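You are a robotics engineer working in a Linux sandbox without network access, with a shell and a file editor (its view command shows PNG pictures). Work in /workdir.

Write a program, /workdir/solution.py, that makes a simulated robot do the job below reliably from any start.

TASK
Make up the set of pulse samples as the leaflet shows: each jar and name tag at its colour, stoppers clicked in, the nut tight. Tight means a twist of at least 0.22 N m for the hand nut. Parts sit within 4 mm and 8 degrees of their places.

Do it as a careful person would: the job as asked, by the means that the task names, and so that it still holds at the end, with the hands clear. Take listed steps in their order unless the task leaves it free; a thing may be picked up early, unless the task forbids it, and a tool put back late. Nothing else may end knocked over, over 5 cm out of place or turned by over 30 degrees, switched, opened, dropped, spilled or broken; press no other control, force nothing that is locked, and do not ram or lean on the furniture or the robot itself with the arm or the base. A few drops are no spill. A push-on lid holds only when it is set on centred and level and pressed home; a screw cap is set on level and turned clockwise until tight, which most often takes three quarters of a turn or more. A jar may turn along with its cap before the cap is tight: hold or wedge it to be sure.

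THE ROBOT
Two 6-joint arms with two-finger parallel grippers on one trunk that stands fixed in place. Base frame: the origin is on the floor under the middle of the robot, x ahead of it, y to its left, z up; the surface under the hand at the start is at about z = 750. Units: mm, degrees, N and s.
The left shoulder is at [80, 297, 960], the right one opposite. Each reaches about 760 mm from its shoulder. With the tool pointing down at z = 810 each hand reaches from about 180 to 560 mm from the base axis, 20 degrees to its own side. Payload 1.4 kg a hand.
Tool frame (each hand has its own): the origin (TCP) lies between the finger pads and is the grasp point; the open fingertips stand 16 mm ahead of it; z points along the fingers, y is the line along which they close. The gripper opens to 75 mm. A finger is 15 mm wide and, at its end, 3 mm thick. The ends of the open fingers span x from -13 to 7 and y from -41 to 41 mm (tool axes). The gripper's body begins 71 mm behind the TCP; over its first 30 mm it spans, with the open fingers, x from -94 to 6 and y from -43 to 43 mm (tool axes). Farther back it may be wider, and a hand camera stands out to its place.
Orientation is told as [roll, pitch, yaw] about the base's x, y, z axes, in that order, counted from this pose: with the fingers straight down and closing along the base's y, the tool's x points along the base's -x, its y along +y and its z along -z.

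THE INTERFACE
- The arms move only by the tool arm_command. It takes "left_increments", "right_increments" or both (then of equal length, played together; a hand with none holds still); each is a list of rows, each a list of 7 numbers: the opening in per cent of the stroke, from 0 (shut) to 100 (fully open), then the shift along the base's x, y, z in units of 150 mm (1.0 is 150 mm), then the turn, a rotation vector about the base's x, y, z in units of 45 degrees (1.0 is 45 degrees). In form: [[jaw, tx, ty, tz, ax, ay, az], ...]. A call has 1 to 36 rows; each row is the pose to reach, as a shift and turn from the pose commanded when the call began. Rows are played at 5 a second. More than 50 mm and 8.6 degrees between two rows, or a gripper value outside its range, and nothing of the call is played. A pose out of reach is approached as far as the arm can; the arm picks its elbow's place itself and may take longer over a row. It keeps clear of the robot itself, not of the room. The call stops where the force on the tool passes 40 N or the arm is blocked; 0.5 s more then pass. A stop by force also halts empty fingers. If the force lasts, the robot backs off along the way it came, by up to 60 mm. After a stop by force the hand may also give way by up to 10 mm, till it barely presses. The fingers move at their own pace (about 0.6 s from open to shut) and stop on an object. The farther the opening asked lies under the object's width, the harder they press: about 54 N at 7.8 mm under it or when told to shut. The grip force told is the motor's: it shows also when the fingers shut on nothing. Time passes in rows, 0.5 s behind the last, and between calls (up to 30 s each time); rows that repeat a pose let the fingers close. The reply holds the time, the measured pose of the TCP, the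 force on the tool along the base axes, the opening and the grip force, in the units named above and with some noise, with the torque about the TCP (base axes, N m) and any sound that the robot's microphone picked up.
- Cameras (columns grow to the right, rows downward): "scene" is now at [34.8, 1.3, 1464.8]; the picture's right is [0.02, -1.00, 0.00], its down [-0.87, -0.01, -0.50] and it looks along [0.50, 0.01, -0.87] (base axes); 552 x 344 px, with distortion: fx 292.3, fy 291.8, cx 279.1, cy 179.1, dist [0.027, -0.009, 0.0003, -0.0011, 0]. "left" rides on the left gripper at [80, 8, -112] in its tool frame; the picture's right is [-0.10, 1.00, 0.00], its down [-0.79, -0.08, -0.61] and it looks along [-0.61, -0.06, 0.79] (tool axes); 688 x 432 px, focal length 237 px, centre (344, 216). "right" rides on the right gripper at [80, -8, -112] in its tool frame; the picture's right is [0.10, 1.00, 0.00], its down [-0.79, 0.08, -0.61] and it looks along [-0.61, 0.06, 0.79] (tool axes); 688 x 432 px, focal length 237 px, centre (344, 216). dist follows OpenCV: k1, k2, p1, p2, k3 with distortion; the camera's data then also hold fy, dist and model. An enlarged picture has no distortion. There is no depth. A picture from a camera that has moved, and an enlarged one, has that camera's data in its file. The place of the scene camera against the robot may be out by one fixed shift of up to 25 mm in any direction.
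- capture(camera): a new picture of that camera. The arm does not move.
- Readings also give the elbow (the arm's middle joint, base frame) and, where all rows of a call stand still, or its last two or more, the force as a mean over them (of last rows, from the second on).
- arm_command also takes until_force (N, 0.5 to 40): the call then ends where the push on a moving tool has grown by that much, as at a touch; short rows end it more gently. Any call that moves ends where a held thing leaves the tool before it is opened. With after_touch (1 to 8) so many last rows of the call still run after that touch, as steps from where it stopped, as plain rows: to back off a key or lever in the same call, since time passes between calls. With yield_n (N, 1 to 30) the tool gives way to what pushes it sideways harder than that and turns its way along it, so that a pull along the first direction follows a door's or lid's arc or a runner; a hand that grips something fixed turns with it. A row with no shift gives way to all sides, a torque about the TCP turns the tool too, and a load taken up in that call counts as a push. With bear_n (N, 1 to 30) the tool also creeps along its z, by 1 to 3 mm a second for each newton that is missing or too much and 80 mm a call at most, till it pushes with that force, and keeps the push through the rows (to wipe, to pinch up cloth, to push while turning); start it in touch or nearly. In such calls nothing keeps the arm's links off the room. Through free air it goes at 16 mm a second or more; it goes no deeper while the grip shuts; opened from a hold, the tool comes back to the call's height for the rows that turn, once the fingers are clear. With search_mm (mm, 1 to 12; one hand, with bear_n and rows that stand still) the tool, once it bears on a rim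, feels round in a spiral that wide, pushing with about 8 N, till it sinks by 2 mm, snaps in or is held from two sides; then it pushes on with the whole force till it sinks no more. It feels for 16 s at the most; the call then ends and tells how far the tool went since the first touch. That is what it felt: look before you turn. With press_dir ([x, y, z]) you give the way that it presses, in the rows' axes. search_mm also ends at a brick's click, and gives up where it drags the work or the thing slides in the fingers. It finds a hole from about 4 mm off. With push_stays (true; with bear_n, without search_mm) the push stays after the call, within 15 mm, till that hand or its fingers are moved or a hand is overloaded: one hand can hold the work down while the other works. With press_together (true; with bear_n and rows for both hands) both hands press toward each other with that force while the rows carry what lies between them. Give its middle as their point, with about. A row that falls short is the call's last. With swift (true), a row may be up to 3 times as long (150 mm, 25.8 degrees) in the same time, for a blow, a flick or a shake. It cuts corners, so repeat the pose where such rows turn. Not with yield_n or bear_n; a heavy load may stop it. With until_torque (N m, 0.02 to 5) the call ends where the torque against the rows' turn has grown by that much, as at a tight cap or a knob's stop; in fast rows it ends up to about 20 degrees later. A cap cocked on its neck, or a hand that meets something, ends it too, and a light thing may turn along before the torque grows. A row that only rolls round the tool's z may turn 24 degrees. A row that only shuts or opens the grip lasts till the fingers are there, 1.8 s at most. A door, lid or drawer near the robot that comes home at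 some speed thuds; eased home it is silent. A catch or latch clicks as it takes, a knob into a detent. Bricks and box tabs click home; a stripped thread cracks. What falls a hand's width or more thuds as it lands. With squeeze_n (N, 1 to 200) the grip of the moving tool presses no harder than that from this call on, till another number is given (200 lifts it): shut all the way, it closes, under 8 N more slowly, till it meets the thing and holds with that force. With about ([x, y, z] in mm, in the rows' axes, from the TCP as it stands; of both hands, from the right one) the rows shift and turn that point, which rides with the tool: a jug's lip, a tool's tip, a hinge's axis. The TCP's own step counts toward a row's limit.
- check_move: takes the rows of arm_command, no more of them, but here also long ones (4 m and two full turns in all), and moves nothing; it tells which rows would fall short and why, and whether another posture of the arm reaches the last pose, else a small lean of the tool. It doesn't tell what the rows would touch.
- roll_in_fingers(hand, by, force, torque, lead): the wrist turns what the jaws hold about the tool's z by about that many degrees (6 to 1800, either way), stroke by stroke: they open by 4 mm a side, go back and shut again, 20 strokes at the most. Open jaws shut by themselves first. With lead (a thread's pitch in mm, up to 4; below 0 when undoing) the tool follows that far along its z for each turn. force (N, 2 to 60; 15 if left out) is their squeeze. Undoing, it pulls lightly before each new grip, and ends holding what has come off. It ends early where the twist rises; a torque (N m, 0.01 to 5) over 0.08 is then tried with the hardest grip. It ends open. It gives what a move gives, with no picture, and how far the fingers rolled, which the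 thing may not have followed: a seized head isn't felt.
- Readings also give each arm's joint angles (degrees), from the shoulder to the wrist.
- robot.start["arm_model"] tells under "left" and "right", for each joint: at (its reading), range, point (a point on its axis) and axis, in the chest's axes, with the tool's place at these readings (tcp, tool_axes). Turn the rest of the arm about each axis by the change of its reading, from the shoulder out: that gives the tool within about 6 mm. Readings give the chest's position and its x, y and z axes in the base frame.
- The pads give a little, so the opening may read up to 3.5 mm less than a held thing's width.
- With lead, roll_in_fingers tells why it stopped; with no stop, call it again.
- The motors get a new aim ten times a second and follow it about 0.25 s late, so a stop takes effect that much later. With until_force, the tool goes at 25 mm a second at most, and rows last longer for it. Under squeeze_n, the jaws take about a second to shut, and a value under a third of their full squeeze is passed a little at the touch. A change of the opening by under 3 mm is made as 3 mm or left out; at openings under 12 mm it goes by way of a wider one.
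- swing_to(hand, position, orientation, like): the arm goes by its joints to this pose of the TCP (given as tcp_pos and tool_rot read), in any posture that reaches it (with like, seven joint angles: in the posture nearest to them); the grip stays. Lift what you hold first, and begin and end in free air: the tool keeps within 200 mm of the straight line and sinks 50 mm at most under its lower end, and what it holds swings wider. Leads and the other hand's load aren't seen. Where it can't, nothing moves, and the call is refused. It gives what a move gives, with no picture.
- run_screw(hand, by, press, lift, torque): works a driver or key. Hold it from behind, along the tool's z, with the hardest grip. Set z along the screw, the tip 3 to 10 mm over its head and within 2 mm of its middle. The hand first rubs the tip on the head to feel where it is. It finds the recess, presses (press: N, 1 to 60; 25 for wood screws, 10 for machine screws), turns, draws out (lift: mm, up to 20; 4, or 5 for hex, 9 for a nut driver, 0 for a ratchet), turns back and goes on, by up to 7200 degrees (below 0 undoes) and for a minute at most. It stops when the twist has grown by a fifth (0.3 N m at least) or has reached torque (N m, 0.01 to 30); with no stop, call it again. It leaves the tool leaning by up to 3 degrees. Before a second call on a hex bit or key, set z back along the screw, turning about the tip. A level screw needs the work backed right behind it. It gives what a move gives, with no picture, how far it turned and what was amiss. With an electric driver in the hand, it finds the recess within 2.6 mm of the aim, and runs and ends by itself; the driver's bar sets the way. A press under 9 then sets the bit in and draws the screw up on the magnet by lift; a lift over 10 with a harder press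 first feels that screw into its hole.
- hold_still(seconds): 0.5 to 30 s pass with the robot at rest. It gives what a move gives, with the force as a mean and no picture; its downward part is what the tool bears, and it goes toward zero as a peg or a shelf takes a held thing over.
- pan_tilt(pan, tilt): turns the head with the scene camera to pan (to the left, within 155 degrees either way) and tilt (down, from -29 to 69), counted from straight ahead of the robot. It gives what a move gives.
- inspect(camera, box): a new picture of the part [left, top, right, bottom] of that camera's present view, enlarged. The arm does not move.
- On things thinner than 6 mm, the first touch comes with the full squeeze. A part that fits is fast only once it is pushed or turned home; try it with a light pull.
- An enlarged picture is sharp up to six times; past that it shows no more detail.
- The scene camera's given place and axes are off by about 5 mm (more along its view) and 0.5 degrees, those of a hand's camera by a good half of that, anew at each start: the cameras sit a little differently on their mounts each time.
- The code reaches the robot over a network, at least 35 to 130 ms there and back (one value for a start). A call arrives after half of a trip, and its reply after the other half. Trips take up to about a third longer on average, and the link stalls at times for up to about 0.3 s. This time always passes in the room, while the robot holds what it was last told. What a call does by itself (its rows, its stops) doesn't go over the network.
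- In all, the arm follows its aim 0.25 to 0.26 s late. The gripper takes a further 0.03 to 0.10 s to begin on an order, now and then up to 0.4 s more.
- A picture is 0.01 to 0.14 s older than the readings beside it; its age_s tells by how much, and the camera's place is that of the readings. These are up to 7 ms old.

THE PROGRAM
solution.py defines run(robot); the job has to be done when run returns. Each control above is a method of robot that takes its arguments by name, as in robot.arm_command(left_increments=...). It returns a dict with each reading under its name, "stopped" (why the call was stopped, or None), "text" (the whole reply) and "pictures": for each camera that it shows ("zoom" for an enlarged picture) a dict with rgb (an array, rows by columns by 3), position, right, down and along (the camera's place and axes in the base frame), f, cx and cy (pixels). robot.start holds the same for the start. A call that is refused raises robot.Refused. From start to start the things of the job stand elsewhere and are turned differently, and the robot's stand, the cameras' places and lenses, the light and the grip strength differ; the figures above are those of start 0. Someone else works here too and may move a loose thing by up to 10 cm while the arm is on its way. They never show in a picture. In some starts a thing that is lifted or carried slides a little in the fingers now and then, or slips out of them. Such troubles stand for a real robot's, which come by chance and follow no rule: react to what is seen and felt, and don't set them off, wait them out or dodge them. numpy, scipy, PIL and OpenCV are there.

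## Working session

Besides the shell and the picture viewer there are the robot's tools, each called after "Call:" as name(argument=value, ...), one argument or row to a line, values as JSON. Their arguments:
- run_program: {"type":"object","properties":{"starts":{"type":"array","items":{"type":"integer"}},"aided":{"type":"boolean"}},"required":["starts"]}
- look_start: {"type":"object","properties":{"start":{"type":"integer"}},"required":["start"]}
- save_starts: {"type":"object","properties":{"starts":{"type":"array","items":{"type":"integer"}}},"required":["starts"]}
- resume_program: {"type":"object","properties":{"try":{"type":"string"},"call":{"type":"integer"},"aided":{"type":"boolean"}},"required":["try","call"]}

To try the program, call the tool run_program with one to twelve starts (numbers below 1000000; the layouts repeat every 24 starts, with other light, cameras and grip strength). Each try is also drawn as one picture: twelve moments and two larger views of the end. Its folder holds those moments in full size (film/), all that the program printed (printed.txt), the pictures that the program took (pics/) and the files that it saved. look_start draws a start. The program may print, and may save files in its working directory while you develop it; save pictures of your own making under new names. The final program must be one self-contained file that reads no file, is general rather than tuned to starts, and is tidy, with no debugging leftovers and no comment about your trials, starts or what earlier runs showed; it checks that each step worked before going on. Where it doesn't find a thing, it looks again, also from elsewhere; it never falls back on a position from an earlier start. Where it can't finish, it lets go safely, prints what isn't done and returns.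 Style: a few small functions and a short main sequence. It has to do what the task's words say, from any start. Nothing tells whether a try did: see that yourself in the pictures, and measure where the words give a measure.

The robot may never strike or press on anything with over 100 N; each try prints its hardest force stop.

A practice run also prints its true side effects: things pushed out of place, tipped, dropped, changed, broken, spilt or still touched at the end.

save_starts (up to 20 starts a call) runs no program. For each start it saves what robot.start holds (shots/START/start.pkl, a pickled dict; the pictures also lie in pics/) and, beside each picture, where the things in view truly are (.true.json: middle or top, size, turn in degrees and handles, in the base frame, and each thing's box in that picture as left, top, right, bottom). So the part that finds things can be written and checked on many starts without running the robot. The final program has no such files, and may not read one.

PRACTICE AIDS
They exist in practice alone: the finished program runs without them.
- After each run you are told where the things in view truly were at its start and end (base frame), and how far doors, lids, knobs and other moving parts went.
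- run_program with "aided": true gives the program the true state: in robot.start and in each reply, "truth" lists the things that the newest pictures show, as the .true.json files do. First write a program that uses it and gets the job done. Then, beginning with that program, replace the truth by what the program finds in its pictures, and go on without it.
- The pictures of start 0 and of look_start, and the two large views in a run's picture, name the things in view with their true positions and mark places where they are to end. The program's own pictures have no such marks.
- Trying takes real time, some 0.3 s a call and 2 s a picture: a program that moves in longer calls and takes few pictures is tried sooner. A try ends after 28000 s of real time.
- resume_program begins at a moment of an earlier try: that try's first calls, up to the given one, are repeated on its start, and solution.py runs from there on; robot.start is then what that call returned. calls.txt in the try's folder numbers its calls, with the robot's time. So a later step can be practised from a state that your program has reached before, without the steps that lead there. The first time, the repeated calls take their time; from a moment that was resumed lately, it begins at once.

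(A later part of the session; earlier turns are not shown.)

```bash
cd /workdir; sed -n 420,860p tmp/cand_060.py
```

```text
    offset = normals[keep] * max(1.7, 1.3 * view.scale(middle[:3, 3]))
    inner, outer = pixels - offset, pixels + offset
    change = view.sample(outer) - view.sample(inner)
    if face is not None:
        return stepping_out(change, view.sample(inner, face), view.sample(outer, face)).mean(1)
    if outline.shape[1] > 3:
        return np.clip(likeness(change, outline[keep, 3]), 0, 0.6).mean(1)
    along = offset[:, ::-1] * [1, -1]
    grain = contrast(view.sample(pixels + along) - view.sample(pixels - along))
    return np.tanh((contrast(change) - grain) / 0.25).mean(1)


def best_of(view, outline, poses, face=None):
    """The one of these poses at which an outline lies best on the picture's edges, and its score."""
    score = scores(view, outline, poses, face)
    return poses[score.argmax()], score.max()


def around(guess, xs=(0,), ys=(0,), zs=(0,), turns=((0, 0, 0),)):
    """Poses on a grid round a guess, in its own axes."""
    shifts = np.stack(np.meshgrid(xs, ys, zs, indexing="ij"), -1).reshape(-1, 3)
    poses = np.repeat([pose(turn=turn) for turn in turns], len(shifts), 0)
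    poses[:, :3, 3] = np.tile(shifts, (len(turns), 1))
    return guess @ poses


def span(half, step):
    return np.arange(-(half // step), half // step + 1) * step


def swivel(view, outline, guess, reach):
    """The guess, turned about the camera by up to reach degrees to where the outline matches best."""
    grid, found = span(reach, 160 / view.lens["f"]) * DEG, []
    for roll in span(reach, 1.5) * DEG:
        turns = np.array([pose(turn=(a, b, roll)) for a in grid for b in grid])
        found.append(best_of(view, outline, view.camera @ turns @ view.inward @ guess))
    return max(found, key=lambda entry: entry[1])[0]


def shuffle(view, outline, guess):
    """The guess, moved over the table to where the outline matches best."""
    turns = [(0, 0, turn * DEG) for turn in span(3, 1)]
    return best_of(view, outline, around(guess, span(20, 2), span(20, 2), turns=turns))[0]


# ---------------------------------------------------------------- the parts

class Part:
    """A part of the set. Its class tells its shape, how it is held and how it is fitted."""

    round, zoom, aim_zoom, weight, slide = True, 2.8, 2.0, 0.0, 12
    leeway, slack, fussy, stand_off, steady, creep, plain = 1.8, 2, 2, (0, 0, 0), True, 0.5, 0.55
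    roughly = (0,)  # turns (degrees) to try when looking for it

    def __init__(self, name, colour, home):
        self.name, self.colour, self.home = name, colour, home
        self.pose, self.fallen, self.handled, self.done = None, None, False, False

    def outline(self, eye, close, held):
        return turned_outline(self.profile, eye, close)

    def solids(self, where):
        return [solid(where, 0, 0, radius, top) for radius, top in self.tiers]

    def grip(self, tilt, heading=0.0, lean=0.0, along=0.0):
        """The tool's pose in the part's frame, with the pads on the part and the fingertips over its ledge."""
        turn = pose(turn=(0, -lean * DEG, 0)) @ pointing((0, 0, 0), heading * DEG, tilt * DEG) @ at(z=-PAD)
        tips = apply(turn, [(x, side * (self.width / 2 + self.play), 16) for x in (-7, 6) for side in (1, -1)])
        return at(0, along, max(self.waist, self.ledge + 1.7 - tips[:, 2].min())) @ turn

    def grips(self, side):
        """The ways to hold it, each after its cost."""
        return [(abs(tilt - 15) ** 1.5 / 12, self.grip(tilt))
                for tilt in (15, 10, 20, 5, 25, 0, 30, 35, 40, -15, 44, 48, 52, 55)]

    def underside(self):
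        """Points round its foot."""
        _, _, _, half_x, half_y, radius, _ = self.solids(np.eye(4))[0]
        return np.array([(x, y, 0) for x in (-half_x - radius, 0, half_x + radius)
                         for y in np.linspace(-1, 1, int(half_y) // 10 + 3) * (half_y + radius)])

    def stand(self, where):
        """What it is kept on, as obstacles."""
        return []

    def find(self, view, guess, reach):
        """Its pose, standing within reach of a guess, and a score for how clear it is; by its colour from afar."""
        poses = around(guess, span(reach, 2), span(reach, 2), turns=[(0, 0, turn * DEG) for turn in self.roughly])
        face, pixel = view.face(self.colour), view.scale(guess[:3, 3])
        where, _ = best_of(view, self.outline(apply(inverse(guess), view.eye), False, False), poses, face)
        outline = self.outline(apply(inverse(where), view.eye), False, False)
        spread = (5, 5, 0.03, 0.02, 0.02, 0.01 if self.round else 5)
        where, _, _ = fit(view, outline, where, spread, (2 + 1.5 * pixel, 2 + 0.6 * pixel, 2), face)
        return where, best_of(view, outline, where[None], face)[1]

    def locate(self, view, guess, spread, poses, held=False):
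        """Its pose in a close view, fitted from the likeliest of these poses, and the share of its edges that show."""
        score = scores(view, self.outline(apply(inverse(guess), view.eye), True, held), poses)
        pixel, found = view.scale(guess[:3, 3]), []
        corners = poses @ np.transpose([(0, self.width / 2, 0, 1), (0, -self.width / 2, self.height, 1)])
        places = view.pixels(corners.transpose(0, 2, 1)[..., :3])
        while len(found) < 10 and score.max() > -1:
            start = poses[score.argmax()]
            score[np.linalg.norm(places - places[score.argmax()], axis=2).max(1) < 1.3 * pixel] = -1
            outline = self.outline(apply(inverse(start), view.eye), True, held)
            where, share, _ = fit(view, outline, guess, spread, (2 + 1.2 * pixel, 2 + 0.6 * pixel, 3, 2.5), start=start)
            drift = gap(np.eye(4), inverse(guess) @ where) / np.repeat([1, DEG], 3) / spread
            found.append((share + 0.5 * scores(view, outline, where[None])[0] - 0.004 * drift @ drift, where, share))
        return max(found, key=lambda entry: entry[0])[1:]

    def spot(self, view, guess, reach):
        """Its pose and score in a close view, where it stands upright within reach of a guess."""
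        turns = [(0, 0, turn * DEG / 2) for turn in self.roughly]
        poses = around(guess, span(reach, 2), span(reach, 2), span(4, 2), turns)
        return self.locate(view, guess, (8, 8, 1, 0.1, 0.1, 0.01 if self.round else 8), poses)


class Jar(Part):
    tiers, width, height, foot = ((22.5, 50), (18, 62)), 45, 62, 0
    rank, clear, room = 3, 0.28, 14
    waist, ledge, play, entry, weight, leeway, slide = 35, 0, 7, 12, 0.8, 5, 24

    def outline(self, eye, close, held):
        toward = np.arctan2(eye[1], eye[0]) / DEG
        rims = [arc((0, 0, height), 22.5, 36, toward - 72, toward + 72) for height in (29.5, 45.2)]
        rims[0][:, 2], rims[1][:, 2] = (0, 0, -1), (0, 0, 1)
        mouth = [arc((0, 0, 62), 18.25, 48), arc((0, 0, 62), 14.5, 40)] if close else []
        return np.concatenate([*rims, *mouth, flanks(22.5, 30.5, 44.4, eye), flanks(22.5, 31, 44, eye)])

    def spot(self, view, guess, reach):
        """As for any part, but a jar whose band has another colour scores nothing."""
        where, share = super().spot(view, guess, reach)
        toward = np.arctan2(*apply(inverse(where), view.eye)[1::-1]) / DEG
        band = view.pixels(apply(where, arc((0, 0, 37.4), 22.5, 24, toward - 60, toward + 60)[:, 0]))
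        strange = np.linalg.norm(tint(view.sample(band[None])[0] - shade(self.colour)), axis=1)
        return where, share * (np.percentile(strange, 20) < 0.3)


class FallenJar(Part):
    """A jar on its side. Its own frame is level, in the middle of the band, with y toward the mouth."""

    round, roughly = False, (-8, 0, 8)
    width, height, foot = 45, 22.5, 22.5
    clear, room = 0.35, 14
    waist, ledge, play, entry, weight, leeway = -2, -21, 7, 0, 0.8, 3
    lie = pose((0, -37.4, 0), (-90 * DEG, 0, 0))  # the jar's pose in this frame

    def __init__(self, jar):
        super().__init__("fallen " + jar.name, jar.colour, jar.home)
        self.jar = jar

    def outline(self, eye, close, held):
        edges = self.jar.outline(apply(inverse(self.lie), eye), False, held) @ self.lie[:3, :3].T
        return edges + [self.lie[:3, 3], (0, 0, 0), (0, 0, 0)]

    def solids(self, where):
        return [solid(where, 22.5, 38, 0, 22.5)]

    def underside(self):
        return np.concatenate([super().underside() + (0, 0, 22.5), super().underside() - (0, 0, 22.5)])

    def grips(self, side):
        return [(abs(lean) / 8 + abs(tilt) / 15 + 2 * max(tilt - 30, 0), self.grip(tilt, heading, lean))
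                for lean in (0, 20, -20, 30, -30) for tilt in (0, 15, 30, 42, -30, -35, -40)
                for heading in ((90,) if tilt < 0 else (90, -90))]

    def filling(self, view, where):
        """How much the picture looks like beans, warmer and grainier than the mat, where this pose would have them.

        The end that faces the camera counts for less, as beans also show through the mouth.
        """
        x, ahead, z = view.ray(where)
        angles = np.arctan2(z, x) + span(48, 8) * DEG
        spots = [[(18 * np.cos(angle), y, 18 * np.sin(angle)) for angle in angles] for y in range(-32, -19, 2)]
        colours = view.sample(view.pixels(apply(where, spots))) - shade("mat")
        grain = sum(np.median(np.abs(np.diff(colours.mean(-1), axis=axis))) for axis in (0, 1))
        return np.clip(np.median(colours @ [1, -1, 0]), 0, 0.12) + grain + 0.07 * ahead

    def way_round(self, view, where):
        """This pose or the reverse one, whichever has the beans where they show."""
        return max(where, where @ at(yaw=np.pi), key=lambda lying: self.filling(view, lying))

    def find(self, view, guess, reach):
        found = [Part.find(self, view, guess @ at(yaw=yaw * DEG), reach) for yaw in range(0, 180, 20)]
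        where, score = max(found, key=lambda entry: entry[1])
        return self.way_round(view, where), score

    def spot(self, view, guess, reach):
        """As for any part, but one end may be propped up; a view from its side also tells which way round it lies."""
        where, share = super().spot(view, guess, reach)
        if share < 0.7:
            turns = [(pitch * DEG, 0, turn * DEG / 2) for pitch in (-24, -12, 12, 24) for turn in self.roughly]
            poses = around(guess, span(reach, 2), span(reach, 2), range(2, 16, 3), turns)
            propped, more = self.locate(view, guess @ at(z=8), (8, 8, 5, 15, 0.1, 8), poses)
            if more > 0.7:
                where, share = propped, more
        return self.way_round(view, where) if abs(view.ray(where)[1]) < 0.25 else where, share


class Stopper(Part):
    profile = ((13.2, 0.5), (13.9, 1.6), (13.9, 9), (18.25, 9), (18.25, 12.5), (10.9, 12.8), (10.9, 26.8), (8.1, 29.6))
    tiers, width, height, foot = ((18.5, 13), (10.8, 30)), 21.6, 30, 0
    rank, clear, room, plain = 2, 0.55, 10, 0.33
    waist, ledge, play, entry, slack = 22, 13.5, 7, 9, 3.5


class Nut(Part):
    profile = ((9, 0), (9, 5.6), (17.65, 5.6), (17.65, 14.6), (16.85, 15.7))
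    tiers, width, height, foot = ((17.5, 16),), 35, 16, 0
    rank, clear, room = 4, 0.35, 10
    waist, ledge, play, entry, slack, fussy = 10.5, 1.5, 7, 10, 4, 10

    def outline(self, eye, close, held):
        edges = turned_outline(self.profile, eye, close)
        if not close:
            return edges
        return np.concatenate([edges[edges[:, 0, 2] != 14.6], arc((0, 0, 15.7), 4.2, 36, outward=-1)])


class Tag(Part):
    round, roughly = False, (-8, 0, 8)
    width, height, foot = 44, 36, 4
    rank, clear, room = 1, 0.45, 1
    waist, ledge, play, entry, leeway, steady, creep = 27, 14, 5, 12, 3, False, 1.3

    def outline(self, eye, close, held):
        edges = block_outline((-2.5, -21.4, 0.7 if held else 14), (2.5, 21.4, 35.3), eye, 1, close and not held)
        return edges if held else edges[edges[:, 0, 2] > 14.1]

    def solids(self, where):
        return [solid(where, 2.5, 22, 0, 36)]

    def stand(self, where):
        return [solid(where, 20, 33, 0, 13)]


class Bar(Part):
    round, roughly, zoom, aim_zoom = False, (-1, 0, 1), 1.2, 1.1
    width, height, foot = 40, 10, 14
    rank, clear, room = 0, 0.4, 0
    waist, ledge, play, entry, weight, leeway, fussy, stand_off = 3.5, -13.4, 5, 28, 1.0, 1, 1, (55, 0, 6)

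    def outline(self, eye, close, held):
        holes = [arc((0, y, 10), 13.4, 24, outward=-1) for y in POCKET_Y.values()]
        return np.concatenate([block_outline((-20, -212, 0), (20, 212, 10), eye, 7, close), *holes,
                               arc((0, 0, 10), 4.9, 16, outward=-1)])

    def solids(self, where):
        return [solid(where, 20, 212, 0, 10)]

    def grips(self, side):
        return sorted([(tilt ** 2 / 250 + lean / 8 + max(lean - 14, 0) * 1.5 + along / 15,
                        self.grip(tilt, -90 * side, lean, along * side))
                       for tilt in (10, 20, 30) for lean in (0, 8, 11, 14, 17, 20, 23)
                       for along in (0, 25, 50, 133, 149)], key=lambda entry: entry[0])

    def stand(self, where):
        return [solid(where @ at(y=y), 30, 7, 0, 6) for y in (-82, 82)]


# ---------------------------------------------------------------- an arm

class Arm:
    """One arm: its chain of joints, the errors of that chain, and moves that allow for the joints' friction."""

    JOINTS = [0, 1, 3, 4, 5, 6]
    # How far off each may be: base shift and turn, joint zeros, tool shift and turn, and the joints' play.
    DOUBT = np.r_[25, 25, 10, np.radians([0.6, 1.2, 0.1, 3, 1, 1, 3, 3, 3]), 1, 1, 1,
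                  np.radians([0.3, 0.3, 0.3] + [0.04] * 6)]
    PLAY = np.radians([0.14, 0.04, 0.03, 0.06, 0.07, 0.09])
    SAG = np.radians([0, 0.37, 0, 0.72, 0, 0])  # how far each link droops when it is held out level
    STIFFNESS = np.array([80, 80, 80, 10, 10, 10]) * 1e3  # N mm / rad
    WRIST = np.array([0, 0, 0, 1, 1, 1])

    def __init__(self, robot, name):
        self.robot, self.name, self.side = robot, name, 1 if name == "left" else -1
        model = robot.start["arm_model"][name]
        chest = frame(robot.start["chest axes"], robot.start["chest position"])
        self.zero = np.radians(model["at"])[self.JOINTS]
        self.limits = np.radians(np.add(model["range"], [3, -3]))[self.JOINTS]
        self.points = apply(chest, model["point"])[self.JOINTS]
        axes = np.array(model["axis"])[self.JOINTS] @ chest[:3, :3].T
        self.axes = axes / np.linalg.norm(axes, axis=1)[:, None]
        self.home = chest @ frame(model["tool_axes"], model["tcp"])
        self.read_mount = inverse(self.home) @ camera_pose(robot.start["pictures"][name])
        self.mount = self.read_mount
        self.errors, self.sightings = np.zeros(len(self.DOUBT)), []
        self.friction = np.radians([[0.45, 1.2, 1.0, 0.75, 0.65, 0.65], [0.45, 1.5, 1.2, 0.7, 0.65, 0.65]])
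        self.way, self.jaw, self.parked, self.balance = np.zeros(6), 100.0, False, 0.0
        self.part, self.held = None, np.eye(4)  # the part in the hand, and its pose in the tool's frame
        self.heard, self.failures = "", []  # the sounds of this carry; the tool's poses at which a step has failed
        self.note(robot.start)
        self.aim = self.joints

    def chain(self, joints):
        """The pose that the robot reads at these joint angles, and its Jacobian."""
        link, axes, points = np.eye(4), [], []
        for axis, point, angle in zip(self.axes, self.points, joints - self.zero):
            axes.append(link[:3, :3] @ axis)
            points.append(apply(link, point))
            step = pose(turn=axis * angle)
            step[:3, 3] = point - step[:3, :3] @ point
            link = link @ step
        link = link @ self.home
        return link, np.r_[np.cross(axes, link[:3, 3] - np.array(points)).T, np.transpose(axes)]

    def corrections(self, errors, way):
        shoulder = pose(self.points[0])
        return (shoulder @ pose(errors[:3], errors[3:6]) @ inverse(shoulder),
                errors[6:12] - (self.PLAY + errors[18:]) * way, pose(errors[12:15], errors[15:18]))

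    def sag(self, joints):
        return self.SAG * np.sin(np.cumsum(joints) - joints[0])

    def tool(self, joints=None, way=None, errors=None):
        """Where the tool truly is, as far as the calibration knows."""
        joints = self.joints if joints is None else joints
        base, zeros, flange = self.corrections(self.errors if errors is None else errors,
                                               self.way if way is None else way)
        return base @ self.chain(joints + zeros + self.sag(joints))[0] @ flange

    def solve(self, goal, joints=None):
        """The joint readings that bring the tool truly to a pose, and how far they fall short (mm)."""
        base, zeros, flange = self.corrections(self.errors, self.way)
        if joints is None:
            joints = np.r_[-self.side * self.heading(goal[:3, 3]), np.radians([45, 65, 55, 90, 0])]
        goal, weight = inverse(base) @ goal @ inverse(flange), np.repeat([1, 200], 3)
        for _ in range(25):
            now, jacobian = self.chain(joints + zeros + self.sag(joints))
            error, jacobian = gap(now, goal) * weight, jacobian * weight[:, None]
            if np.abs(error).max() < 0.005:
                break
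            step = np.linalg.solve(jacobian.T @ jacobian + 4 * np.eye(6), jacobian.T @ error)
            joints = np.clip(joints + step / max(1, np.abs(step).max() / 0.5), *self.limits.T)
        return joints, np.abs(error).max()

    def nearest(self, goal, bend=30):
        """This pose, drawn toward the shoulder or else tilted outward, till the arm reaches it with its elbow bent."""
        ray = goal[:2, 3] - self.points[0, :2]
        x, y = ray / np.linalg.norm(ray)
        steps = [(-k * x, -k * y, 0, 0, 0, 0) for k in range(0, max(int(np.linalg.norm(ray)) - 260, 1), 8)]
        for step in np.array(steps + [(0, 0, 0, k * y, -k * x, 0) for k in np.radians(range(4, 45, 4))]):
            joints, short = self.solve(moved(goal, step))
            if short < 0.1 and joints[2] > bend * DEG:
                return moved(goal, step)
        return goal

    def loaded(self):
        """Whether the fingers are still kept apart by the part that they took, be it only by its neck."""
        return self.part is not None and self.width > 0.6 * self.part.width

    def heading(self, point):
        return np.arctan2(point[1] - self.points[0, 1], point[0] - self.points[0, 0])

    def note(self, reply):
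        """Takes in the readings of a reply."""
        joints = np.radians(reply[self.name + "_joint angles"])[self.JOINTS]
        read, jacobian = self.chain(joints)
        self.joints = joints + np.linalg.pinv(jacobian[:3]) @ (reply[self.name + "_tcp_pos"] - read[:3, 3])
        self.width = reply[self.name + "_width"]
        self.heard += str(reply.get("heard") or "")

    def play(self, commands, jaws=None, **options):
        """Plays commanded joint angles, one row each, and returns the last reply.

        The straighter the elbow, the slower it has to move for the tool to stay where it is read.
        """
        rows, last = [], self.aim
        for joints, jaw in zip(commands, jaws or [self.jaw] * len(commands)):
            step = gap(self.chain(last)[0], self.chain(joints)[0])
            count = int(max(np.linalg.norm(step[:3]) / 44, np.linalg.norm(step[3:]) / (8.2 * DEG),
                            abs(joints[2] - last[2]) / (joints[2] * last[2]) * 12)) + 1
            rows += [(last + (joints - last) * (k + 1) / count, jaw) for k in range(count)]
            last = joints
        self.parked = False
        for first in range(0, len(rows), 36):
            start, units = self.chain(self.aim)[0], np.repeat([150, 45 * DEG], 3)
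            steps = [[float(jaw), *(gap(start, self.chain(joints)[0]) / units).tolist()]
                     for joints, jaw in rows[first:first + 36]]
            reply = self.robot.arm_command(**{self.name + "_increments": steps}, **options)
            self.note(reply)
            self.aim, self.jaw = rows[first:first + 36][-1]
            if reply["stopped"] or "out of reach" in reply["text"]:
                self.swing(self.tool(), self.joints)
                if "until_torque" not in options:
                    raise Trouble(f"a move of the {self.name} arm fell short: {reply['stopped'] or 'out of reach'}")
                break
        return reply

    def shifts(self, joints):
        """How the turn of each joint shifts the part in the hand, or else the tool."""
        tool, jacobian = self.chain(joints)
        return jacobian[:3] + np.cross(jacobian[3:].T, tool[:3, :3] @ self.held[:3, 3]).T

    def bearing(self, joints, push=0.0):
        """The command at which the arm rests at these joint angles, carries its load and pushes down (N)."""
        load = self.part.weight if self.part else 0.0
        return (joints + (self.friction[0] - self.friction[1]) / 2 * (1 - self.WRIST)
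                + self.shifts(joints)[2] * (load - push) / self.STIFFNESS)

    def follow(self, path, hold=4, free=True, **options):
        """Leads the joints along a path, each commanded ahead by what its friction will take."""
        commands, last, push = [], self.joints, np.zeros(6)
        for joints in path:
            push = np.clip(push + (joints - last) / (0.08 * DEG), -1, 1)
            self.way = np.clip(self.way + (joints - last) / self.PLAY, -1, 1)
            commands.append(self.bearing(joints) + push * self.friction.mean(0))
            last = joints
        before = self.joints
        reply = self.play(commands + commands[-1:] * hold, **options)
        if free and hold >= 3 and not reply["stopped"]:
            short = np.clip((last - self.joints) * push, -0.6 * DEG, 0.6 * DEG) * (np.abs(last - before) > 0.4 * DEG)
            self.friction = np.maximum(self.friction + 0.2 * short * [push == 1, push == -1], 0.1 * DEG)
        return reply

    def route(self, goals, pace):
        """Joint angles along straight lines through the goals, easing in and out of each."""
        path, start, joints = [], self.tool(), self.joints
        for goal in goals:
            step = gap(start, goal)
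            turn = np.abs(self.solve(goal, joints)[0] - joints).max()
            count = int(max(np.linalg.norm(step[:3]), 5 * max(turn, np.linalg.norm(step[3:])) / DEG) / pace) + 1
            for share in np.arange(1, count + 1) / count:
                eased = 0.5 * share + 0.25 * (1 - np.cos(np.pi * share))
                joints, short = self.solve(moved(start, step * eased), joints)
                if short > (40 if share < 1 else 8):
                    raise Trouble(f"the {self.name} arm cannot reach {goal[:3, 3].round()}")
                path.append(joints)
            path += [joints] * (2 if goal is not goals[-1] else 0)
            start = goal
        return path

    def move(self, *goals, pace=25.0, **options):
        """Takes the tool through these poses, by about pace mm a row."""
        return self.follow(self.route(goals, pace), **options)

    def rock(self, command, strength=2.0, rows=18):
        """Rocks the wrist round a command, less and less, which frees it of its friction."""
        wave = np.sign(np.sin((np.arange(rows)[:, None] + [0, 0, 0, 0.5, 1.5, 0.5]) * np.pi / 2))
        size = np.linspace(strength, 0.5, rows)[:, None] * self.friction.mean(0) * self.WRIST
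        self.way = self.way * (1 - self.WRIST)
```

```bash
cd /workdir; sed -n 860,1290p tmp/cand_060.py
```

```text
        self.way = self.way * (1 - self.WRIST)
        self.play([*(command + wave * size), command])

    def dip(self, joints):
        """The turn of the shoulder that lowers the tool by a millimetre, and the shift that this gives."""
        shift = self.shifts(joints)[:, 1]
        return np.eye(6)[1] / -shift[2], shift / -shift[2]

    def sink(self, depth):
        """Lowers the tool by the shoulder alone, which keeps it on a known path."""
        turn = self.dip(self.joints)[0]
        command = self.bearing(self.joints + turn * depth) + np.sign(turn) * self.friction.mean(0)
        step = (command - self.aim) * (1 - self.WRIST)
        self.play([self.aim + step * min(k / 7, 1) for k in range(2, 11)])

    def over(self, goal):
        """How far the held part, or else the tool, is over a pose."""
        return (self.tool() @ self.held)[2, 3] - goal[2, 3]

    def miss(self, goal):
        """The shift (x, y) and turn by which the shoulder alone would miss a pose with the held part or the tool."""
        error = gap(self.tool() @ self.held, goal)
        return np.r_[(error[:3] + self.dip(self.joints)[1] * error[2])[:2], error[5]]

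    def nudge(self, miss):
        """The turns of the wrist that make up for a miss, with that of the shoulder that keeps the height."""
        shifts, (turn, slope) = self.shifts(self.joints)[:, 3:], self.dip(self.joints)
        effect = np.r_[(shifts + np.outer(slope, shifts[2]))[:2], self.chain(self.joints)[1][5:, 3:]]
        step = np.linalg.solve(effect, miss)
        return np.r_[0, 0, 0, step] + turn * (shifts[2] @ step)

    def trim(self, goal, within, angle=3.0):
        """Turns the wrist till the miss of a pose is small."""
        command = self.bearing(self.joints)
        for k in range(4):
            miss = self.miss(goal)
            if np.linalg.norm(miss[:2]) < within and abs(miss[2]) < angle * DEG:
                break
            command = command + self.nudge(miss) * self.WRIST * (0.8 if k else 1)
            self.rock(command)

    def descend(self, goal, within):
        """Sinks to the height of a pose, asking for more each time that friction leaves it short."""
        extra = 0.0
        for _ in range(3):
            if self.over(goal) > within and extra < 5:
                self.sink(self.over(goal) + extra)
                extra += 0.7 * self.over(goal)

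    def press(self, force):
        """Pushes straight down with a force (N) on what the hand bears on, and eases off again."""
        self.play([self.bearing(self.joints, force * share) for share in (0.25, 0.5, 0.75, 1, 1, 1, 1, 0.5, 0.1)])

    def open_to(self, width, **options):
        """Sets the fingers to an opening (mm) while the arm stays where it is."""
        return self.play([self.bearing(self.joints)] * 4, [np.clip(width / 0.75, 0, 100)] * 4, **options)

    def swing(self, goal, like=None):
        """A quick move through free air, after which the commanded pose is known again."""
        joints = self.solve(goal, like)[0]
        command = self.chain(joints)[0]
        self.note(self.robot.swing_to(hand=self.name, position=command[:3, 3].tolist(),
                                      orientation=to_angles(command).tolist(),
                                      like=np.insert(joints / DEG, 2, 0).tolist()))
        self.aim, self.parked = joints, False

    def fly(self, goal):
        """Swings to a pose; where the robot finds no way there, by way of the air before the shoulder."""
        try:
            self.swing(goal)
        except self.robot.Refused:
            self.swing(pointing((330, 300 * self.side, 980), 0, 0))
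            self.swing(goal)

    def park(self):
        """Takes the hand up and out to its side, clear of the work and of the scene camera's view."""
        if not self.parked:
            here = self.tool()
            if here[2, 3] < 910:
                self.move(self.nearest(raised(here, 920 - here[2, 3]), 50), hold=0)
            self.fly(pointing((60, 500 * self.side, 990), 85 * DEG * self.side, 0))
            self.parked = True

    def look(self, point=None, zoom=1.0):
        """A picture from the hand camera, enlarged around a point if one is given."""
        if point is None:
            picture = self.robot.capture(camera=self.name)["pictures"][self.name]
            self.balance = balance_of(picture)
        else:
            picture = enlarge(self.robot, self.name, apply(inverse(self.tool() @ self.mount), point), zoom)
        read, jacobian = self.chain(self.joints)
        shown = camera_pose(picture) @ inverse(self.read_mount)
        self.joints = self.joints + np.linalg.solve(jacobian, gap(read, shown))
        return View(picture, self.tool() @ self.mount, self.balance, self.tool(), self.width)

    def find_fingers(self):
        """Learns where the camera sits from its picture of the open fingers; True if they were clear."""
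        view = self.look(apply(self.tool(), (0, 0, -10)), 2.6)
        bare = View(view.lens, self.read_mount)
        guess = np.eye(4)
        for reaches in ((26, 18, 12), (8, 5, 3, 3)):
            guess, share, _ = fit(bare, finger_outline(), guess, (6, 6, 6, 0.2, 0.2, 0.2), reaches)
        if share > 0.6:
            self.mount = inverse(guess) @ self.read_mount
        return share > 0.6

    def learn(self, camera):
        """Fits the arm's errors anew, with one more true pose of its camera."""
        self.sightings.append((self.joints, self.way, camera))

        def misfit(errors):
            gaps = [gap(self.tool(joints, way, errors) @ self.mount, seen) for joints, way, seen in self.sightings]
            return np.r_[(gaps / np.repeat([0.7, 0.17 * DEG], 3)).ravel(), errors / self.DOUBT]

        self.errors = least_squares(misfit, self.errors, x_scale=self.DOUBT, max_nfev=8).x


def calibrate(arm, tray):
    """Looks at the tray from a range of postures and learns the arm's errors from it."""
    # The tool's place before the tray's middle (x, y to the arm's side, z), its heading, tilt and lean.
    stands = ((-110, 140, 170, 0, 0, 0), (-60, 200, 135, -35, 5, 12), (-110, 30, 130, 0, 20, -15),
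              (-20, 40, 150, -35, 25, 0), (-150, 190, 120, 10, -8, -12), (-10, 170, 125, -50, 12, -10),
              (-70, -20, 125, 20, 22, 12), (-70, 120, 115, 25, 10, 0))
    fingers, arm.sightings = False, []
    for x, y, z, heading, tilt, lean in stands:
        place = apply(tray, (x, y * arm.side, z))
        goal = pointing(place, heading * DEG * arm.side, tilt * DEG) @ pose(turn=(lean * DEG * arm.side, 0, 0))
        if arm.solve(goal)[1] > 0.1:
            continue
        if not fingers:
            arm.fly(goal)
            arm.open_to(75)
            fingers = arm.find_fingers()
            arm.jaw = 0
        arm.move(goal, hold=5)
        view = arm.look()
        guess = swivel(view, TRAY, tray, 9 if not arm.sightings else 3)
        seen, share, count = fit(view, TRAY, guess, (30, 30, 30, 6, 6, 6), (8, 6, 4, 3, 2, 2))
        if share > 0.55 and count > 200:
            arm.learn(tray @ inverse(seen) @ view.camera)
    arm.park()
    if not fingers or len(arm.sightings) < 4:
        raise Trouble(f"the {arm.name} hand camera cannot make out its fingers and the tray")


# ---------------------------------------------------------------- the scene camera

def table_grid(height, step):
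    """Points of a level grid over the whole work area."""
    xs, ys = np.arange(190, 830, step), np.arange(-720, 760, step)
    return np.stack(np.broadcast_arrays(xs[:, None], ys[None], float(height)), -1)


def patches(view, mask, height):
    """The patches of a mask, laid onto a level plane; each is a list of points, the largest comes first."""
    grid = table_grid(height, 2.0)
    laid = (view.sample(view.pixels(grid), mask.astype(np.float32)) > 0.5) & view.shows(grid)
    laid = cv2.morphologyEx(laid.astype(np.uint8), cv2.MORPH_CLOSE, np.ones((3, 3)))
    rims = sorted(cv2.findContours(laid, cv2.RETR_EXTERNAL, cv2.CHAIN_APPROX_NONE)[0], key=cv2.contourArea)
    return [grid[cv2.drawContours(0 * laid, [rim], 0, 1, -1) > 0][:, :2] for rim in rims[:-4:-1] if len(rim) > 60]


def lengthwise(patch, height):
    """The pose in the middle of a long patch, with y along it."""
    across = np.linalg.eigh(np.cov(patch.T))[1][:, 0]
    return at(*patch.mean(0), height, np.arctan2(across[1] * np.sign(across[0]), abs(across[0])))


def clearest(views, point):
    """The view that has this point nearest to its middle."""
    return min(views, key=lambda view: np.abs(2 * view.pixels(point) / view.image.shape[1::-1] - 1).max())


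def misses(missed, part, where):
    """How often a hand has looked at a place in vain for a part of this kind."""
    return sum(np.linalg.norm(where[:2, 3] - place) < 25 for other, place in missed
               if type(other) is type(part) and other.colour == part.colour)


def hunt(views, part, free, missed):
    """The best place for a part on the free cells of the table's grid, and its score.

    A place at which a hand has looked in vain is taken only for want of another.
    """
    grid = table_grid(TABLE + part.foot + 0.7 * part.height, 4.0)
    share = np.max([view.sample(view.pixels(grid), view.face(part.colour)) * view.shows(grid) for view in views], 0)
    share = cv2.GaussianBlur(share * free, (0, 0), 2.0)
    found = [(None, 0.0)]
    for point in grid[(share > 0.2) & (share == cv2.dilate(share, np.ones((9, 9))))]:
        where, score = part.find(clearest(views, point), at(*point[:2], TABLE + part.foot), 28)
        cell = np.clip(np.round((where[:2, 3] - grid[0, 0, :2]) / 4).astype(int), 0, np.array(free.shape) - 1)
        trust = 0.1 ** misses(missed, part, where)
        found.append((where, min(score, part.clear + (score - part.clear) * trust) * free[tuple(cell)]))
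    return max(found, key=lambda entry: entry[1])


def table_top(view):
    """Which cells of the table's grid lie on the mat."""
    grid = table_grid(TABLE, 4.0)
    mat = np.linalg.norm(tint(view.image) - tint(shade("mat")), axis=-1) < 0.06
    hull = cv2.convexHull(((patches(view, mat, TABLE)[0] - grid[0, 0, :2])[:, ::-1] / 4).astype(np.int32))
    return cv2.erode(cv2.fillConvexPoly(np.zeros(grid.shape[:2], np.uint8), hull, 1), np.ones((5, 5))) > 0


def leaflet(view, tray):
    """The leaflet as an obstacle: a wall over the front edge of the white patch behind the tray."""
    paper = (view.face("white") > 0.3) & (view.image.mean(-1) > shade("mat").mean() + 0.15)
    for patch in patches(view, paper, TABLE):
        if len(patch) > 2000 and abs(patch[:, 1].mean() - tray[1, 3]) < 350 and patch[:, 0].mean() > tray[0, 3]:
            hull = cv2.convexHull(patch.astype(np.float32))[:, 0]
            edges = np.stack([hull, np.roll(hull, 1, 0)], 1)
            front = max(edges, key=lambda e: abs(e[0, 1] - e[1, 1]) * (e[:, 0].mean() < patch[:, 0].mean()))
            wall = lengthwise(np.linspace(*front, 3), TABLE)
            places = apply(inverse(wall), np.c_[patch, 0 * patch[:, 0]])
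            sides = np.percentile(places[places[:, 0] < 25, 1], [0, 100])
            return [solid(wall @ at(100, sides.mean()), 100, np.ptp(sides) / 2, 0, 330)]
    return []


class Head:
    """The scene camera, with the error of its given pose as far as the tray reveals it."""

    def __init__(self, robot):
        self.robot = robot
        self.shift, self.twist, self.balance = np.eye(4), np.eye(4), 0.0
        self.camera = camera_pose(robot.start["pictures"]["scene"])

    def look(self, point=None, zoom=1.0):
        if point is None:
            picture = self.robot.capture(camera="scene")["pictures"]["scene"]
            self.balance = balance_of(picture)
        else:
            picture = enlarge(self.robot, "scene", apply(inverse(self.camera), point), zoom)
        self.camera = self.shift @ camera_pose(picture) @ self.twist
        return View(picture, self.camera, self.balance)

    def find_tray(self, last):
        """The tray's pose, from the long wood-coloured patch and then from its rings and slots."""
        view = self.look()
        wood = patches(view, tint(view.image) @ np.float32([1, 0, -1]) > 0.45, TRAY_TOP)
        guesses = [lengthwise(patch, TRAY_TOP) @ at(16, -8) for patch in wood]
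        for guess in guesses if last is None else [last, *guesses]:
            view = self.look(guess[:3, 3], 2.6)
            if last is None:
                guess, spread = swivel(view, TRAY, guess, 3), (30, 30, 20, 0.4, 0.4, 5)
            else:
                guess, spread = shuffle(view, TRAY, guess), (10, 10, 0.1, 0.01, 0.01, 3)
            seen, share, _ = fit(view, TRAY, guess, spread, (6, 4, 3, 2, 2))
            if share > (0.45 if last is None else 0.25):
                return seen
        return None

    def align(self, seen):
        """Takes the tray as level and at its true height, which corrects the camera; returns its pose."""
        tray = at(*seen[:2, 3], TRAY_TOP, yaw_of(seen))
        given = inverse(self.shift) @ self.camera @ inverse(self.twist)
        self.camera = tray @ inverse(seen) @ self.camera
        self.shift = pose(self.camera[:3, 3] - given[:3, 3])
        self.twist = inverse(self.shift @ given) @ self.camera
        return tray


# ---------------------------------------------------------------- the bench

class Bench:
    """The robot and all that it knows about the things before it."""

    def __init__(self, robot):
        self.robot, self.head = robot, Head(robot)
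        # What is worth another try: a failed step, a refused call, or a picture with nothing in it to fit.
        self.setbacks = (Trouble, robot.Refused, ValueError, IndexError, cv2.error)
        self.arms = [Arm(robot, "left"), Arm(robot, "right")]
        self.jars = [Jar(f"{c} jar", c, at(0, y, POCKET_FLOOR)) for c, y in POCKET_Y.items()]
        self.stoppers = [Stopper(f"stopper of the {jar.name}", "white", raised(jar.home, 53)) for jar in self.jars]
        self.tags = [Tag(f"{c} name tag", c, at(SLOT_X, y, SLOT_FLOOR)) for c, y in POCKET_Y.items()]
        self.bar, self.nut = Bar("keeper bar", "brown", at(z=BAR_TOP - 10)), Nut("hand nut", "black", at(z=BAR_TOP + 8))
        self.parts = [*self.jars, *self.stoppers, *self.tags, self.bar, self.nut]
        self.tray, self.table, self.leaflet, self.stands, self.missed = None, None, [], {}, []

    def solids(self, *without):
        """All obstacles but the table and these parts."""
        result = [solid(self.tray @ at(x=-13), 48, 222, 0, 0), solid(self.tray, 0, 0, 8, 54),
                  solid(self.tray, 0, 0, 4, 82), solid(at(), 182, 435, 0, 875),
                  *(solid(at(*arm.points[0]), 0, 0, 60, 200) for arm in self.arms), *self.leaflet]
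        for part in self.parts:
            result += self.stands.get(part, [])
            part = part.fallen or part
            if part.pose is not None and part not in without:
                result += part.solids(part.pose)
        return np.array(result)

    def on_tray(self, where):
        x, y, _ = apply(inverse(self.tray), where[:3, 3])
        return -61 < x < 35 and abs(y) < 222

    def free(self, margin):
        """Which cells of the table's grid are in reach and have this much room round them, over the tags' holders."""
        grid = table_grid(TRAY_TOP - 1, 4.0)
        room = distances(self.solids(), grid.reshape(-1, 3)).min(1).reshape(grid.shape[:2])
        rays = np.array([grid[..., :2] - arm.points[0, :2] for arm in self.arms])
        lengths = np.linalg.norm(rays, axis=-1)
        ahead = (lengths < REACH) & (rays[..., 0] > 0.42 * lengths)  # farther to the side stands the parked arm
        return self.table & (room > margin) & ahead.any(0)

    def survey(self):
        """Clears the scene camera's view and finds the tray and the parts."""
        for arm in self.arms:
            arm.park()
        seen = self.head.find_tray(self.tray)
        if seen is None:
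            raise Trouble("the tray is not to be seen")
        before, self.tray = self.tray, self.head.align(seen) if self.tray is None else seen
        wide = self.head.look()
        if before is None:
            self.table, self.leaflet = table_top(wide), leaflet(wide, self.tray)
        views = [self.head.look(np.array([x, y, TABLE]), 2.6) for x in (320, 600) for y in (430, 0, -430)]
        for part in self.parts:
            last, part.pose, part.fallen = part.pose, self.tray @ part.home if part.done else None, None
            guess = None if part.done or last is None else self.tray @ inverse(before) @ last
            if guess is not None and self.on_tray(guess):
                where, score = part.find(clearest(views, guess[:3, 3]), guess, 6)
                part.pose = where if score > part.clear else None
        self.search_homes(views, 0.0)
        self.search([wide], views)
        self.search_homes(views, 0.06)

    def look_around(self):
        """Looks for lost parts from other sides, with the hand cameras, whose poses the tray corrects."""
        for arm in self.arms:
            views = []
            for x, y, heading, tilt in ((330, 480, 10, -10), (420, 300, -10, -10), (360, 100, -25, -10),
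                                        (305, 265, -90, 22)):
                arm.fly(pointing((x, y * arm.side, 980), heading * DEG * arm.side, tilt * DEG))
                view = arm.look()
                seen, share, count = fit(view, TRAY, swivel(view, TRAY, self.tray, 4.5), (2, 2, 2, 0.5, 0.5, 0.5))
                fix = self.tray @ inverse(seen) if share > 0.45 and count > 120 else np.eye(4)
                views.append(View(view.lens, fix @ view.camera, arm.balance, fix @ view.tool, view.opening))
            arm.park()
            self.search(views, views)

    def lost(self):
        return [part for part in self.parts if part.pose is None and not part.fallen]

    def search_homes(self, views, grace):
        """Looks whether parts that got out of the hand have dropped into their places."""
        for part in self.lost():
            home = self.tray @ part.home
            if part.handled and not misses(self.missed, part, home):
                where, score = part.find(clearest(views, home[:3, 3]), home, 6)
                part.pose = where if score > part.clear - grace else None

    def hints(self, wide_views, part):
        """Likely poses of a part: for the bar the brown patches, for a tag the holders' slots next to other tags."""
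        if part is self.bar:
            return [lengthwise(patch, TABLE + part.foot) for wide in wide_views
                    for patch in patches(wide, wide.face("brown") > 0.4, TABLE + 22)]
        slots = [tag.pose @ at(y=y) for tag in self.tags for y in (-66, 66) if tag.pose is not None and not tag.handled]
        return [slot for slot in slots if part in self.tags and not misses(self.missed, part, slot)]

    def search(self, wide_views, views):
        """Searches the whole table in these views for the parts whose place is not known."""
        for part in sorted(self.lost(), key=lambda p: (p.rank, p.colour in ("black", "white"), p.colour)):
            found = [part.find(clearest(views, hint[:3, 3]), hint, 14 if part is self.bar else 4)
                     for hint in self.hints(wide_views, part)]
            where, score = max([(None, 0.0), *found], key=lambda entry: entry[1])
            if score < part.clear and part is not self.bar:
                where, score = hunt(views, part, self.free(part.room), self.missed)
            if part in self.jars and score < (0.5 if part.handled else part.clear):
                fallen = FallenJar(part)
                fallen.pose, more = hunt(views, fallen, self.free(fallen.room), self.missed)
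                part.fallen = fallen if more > max(score + 0.1, fallen.clear) else None
            if score > part.clear and not part.fallen:
                part.pose, self.stands[part] = where, part.stand(where)


# ---------------------------------------------------------------- planning

def gripper_points(opening):
    """Points on the outside of the fingers, the gripper's body and its camera, in the tool's frame."""
    points = [(x, side * (opening / 2 + thickness), z) for z in np.linspace(-60, 16, 20) for side in (1, -1)
              for x in np.linspace(max(finger_back(z), -94), 6, int((6 - finger_back(z)) / 9) + 2)
              for thickness in (0, finger_thickness(z))]
    points += [(x, y, -62) for x in np.linspace(-94, 6, 9) for y in np.linspace(-45, 45, 9)]
    points += [(x, y, z) for x in (-94, 8) for y in np.linspace(-45, 45, 7) for z in (-85, -110, -135)]
    points += [(x, y, z) for x, z in ((25, -122), (45, -120), (68, -117), (80, -110), (91, -103), (106, -123))
               for y in (-22, -8, 8, 22)]
    return np.array(points)


def strain(arm, tool):
    """How awkward a pose is for the arm; infinite where it, or the air over it, is out of reach."""
    joints, short = arm.solve(tool)
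    if short > 0.1 or (np.minimum(joints - arm.limits[:, 0], arm.limits[:, 1] - joints) < 2 * DEG).any():
        return np.inf
    above, short = arm.solve(raised(tool, np.clip(865 - tool[2, 3], 25, 45)), joints)
    elbow = min(joints[2], above[2]) / DEG
    if short > 0.1 or elbow < 22:
        return np.inf
    repeats = sum(np.abs(gap(tool, failed) / np.repeat([15, 12 * DEG], 3)).max() < 1 for failed in arm.failures)
    return max(45 - elbow, 0) ** 2 / 10 + (joints[5] / DEG / 60) ** 2 + 6 * repeats


def crowding(solids, points):
    """The cost of how near these points come to the obstacles and the table; infinite if they touch."""
    room = np.r_[distances(solids, points).min(0), points[:, 2].min() - TABLE + 0.5]
    return np.inf if room.min() < 1 else (np.maximum(8 - room, 0) ** 2).sum() / 5


def stance(arm, part, grip, where, solids, points):
    """The cost of holding a part at a pose, and that pose; a round part that stands is turned as suits best."""
    best, free = (np.inf, where), part.round or where[2, 2] < 0.5
    near = solids[distances(solids, np.array([[*where[:2, 3], 0]]))[0] < 200]
    near = near if len(near) else solids[:1]
    facing = arm.heading(where[:3, 3]) - yaw_of(where @ grip @ DOWN)
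    sightline = np.linspace(arm.mount[:3, 3], (0, 0, PAD), 14)[:-2]
    for turn in (0, 15, -15, 30, -30, 45, -45, 60, -60, 80, -80, 100, -100) if free else (0,):
        turned = moved(where, np.r_[np.zeros(5), free * (facing + turn * DEG)])
        cost = crowding(near, apply(turned @ grip, points))
        cost += (distances(near, apply(turned @ grip, sightline)).min(1) <= 0).sum() ** 2
        if cost + (turn / 70) ** 2 < best[0]:
            best = min(best, (cost + strain(arm, turned @ grip), turned), key=lambda entry: entry[0])
    return best


def best_carry(bench, part, start, goal, limit=np.inf):
    """The cheapest way to take a part from one pose to another: (cost, arm, grip, start, goal), or None."""
    solids, points, best = bench.solids(part), gripper_points(part.width + 2 * part.play), None
    for arm in bench.arms:
        for cost, grip in part.grips(arm.side):
            cost, ends = cost * (part.fussy if bench.on_tray(goal) else 1), []
            for where in (goal, start):
```

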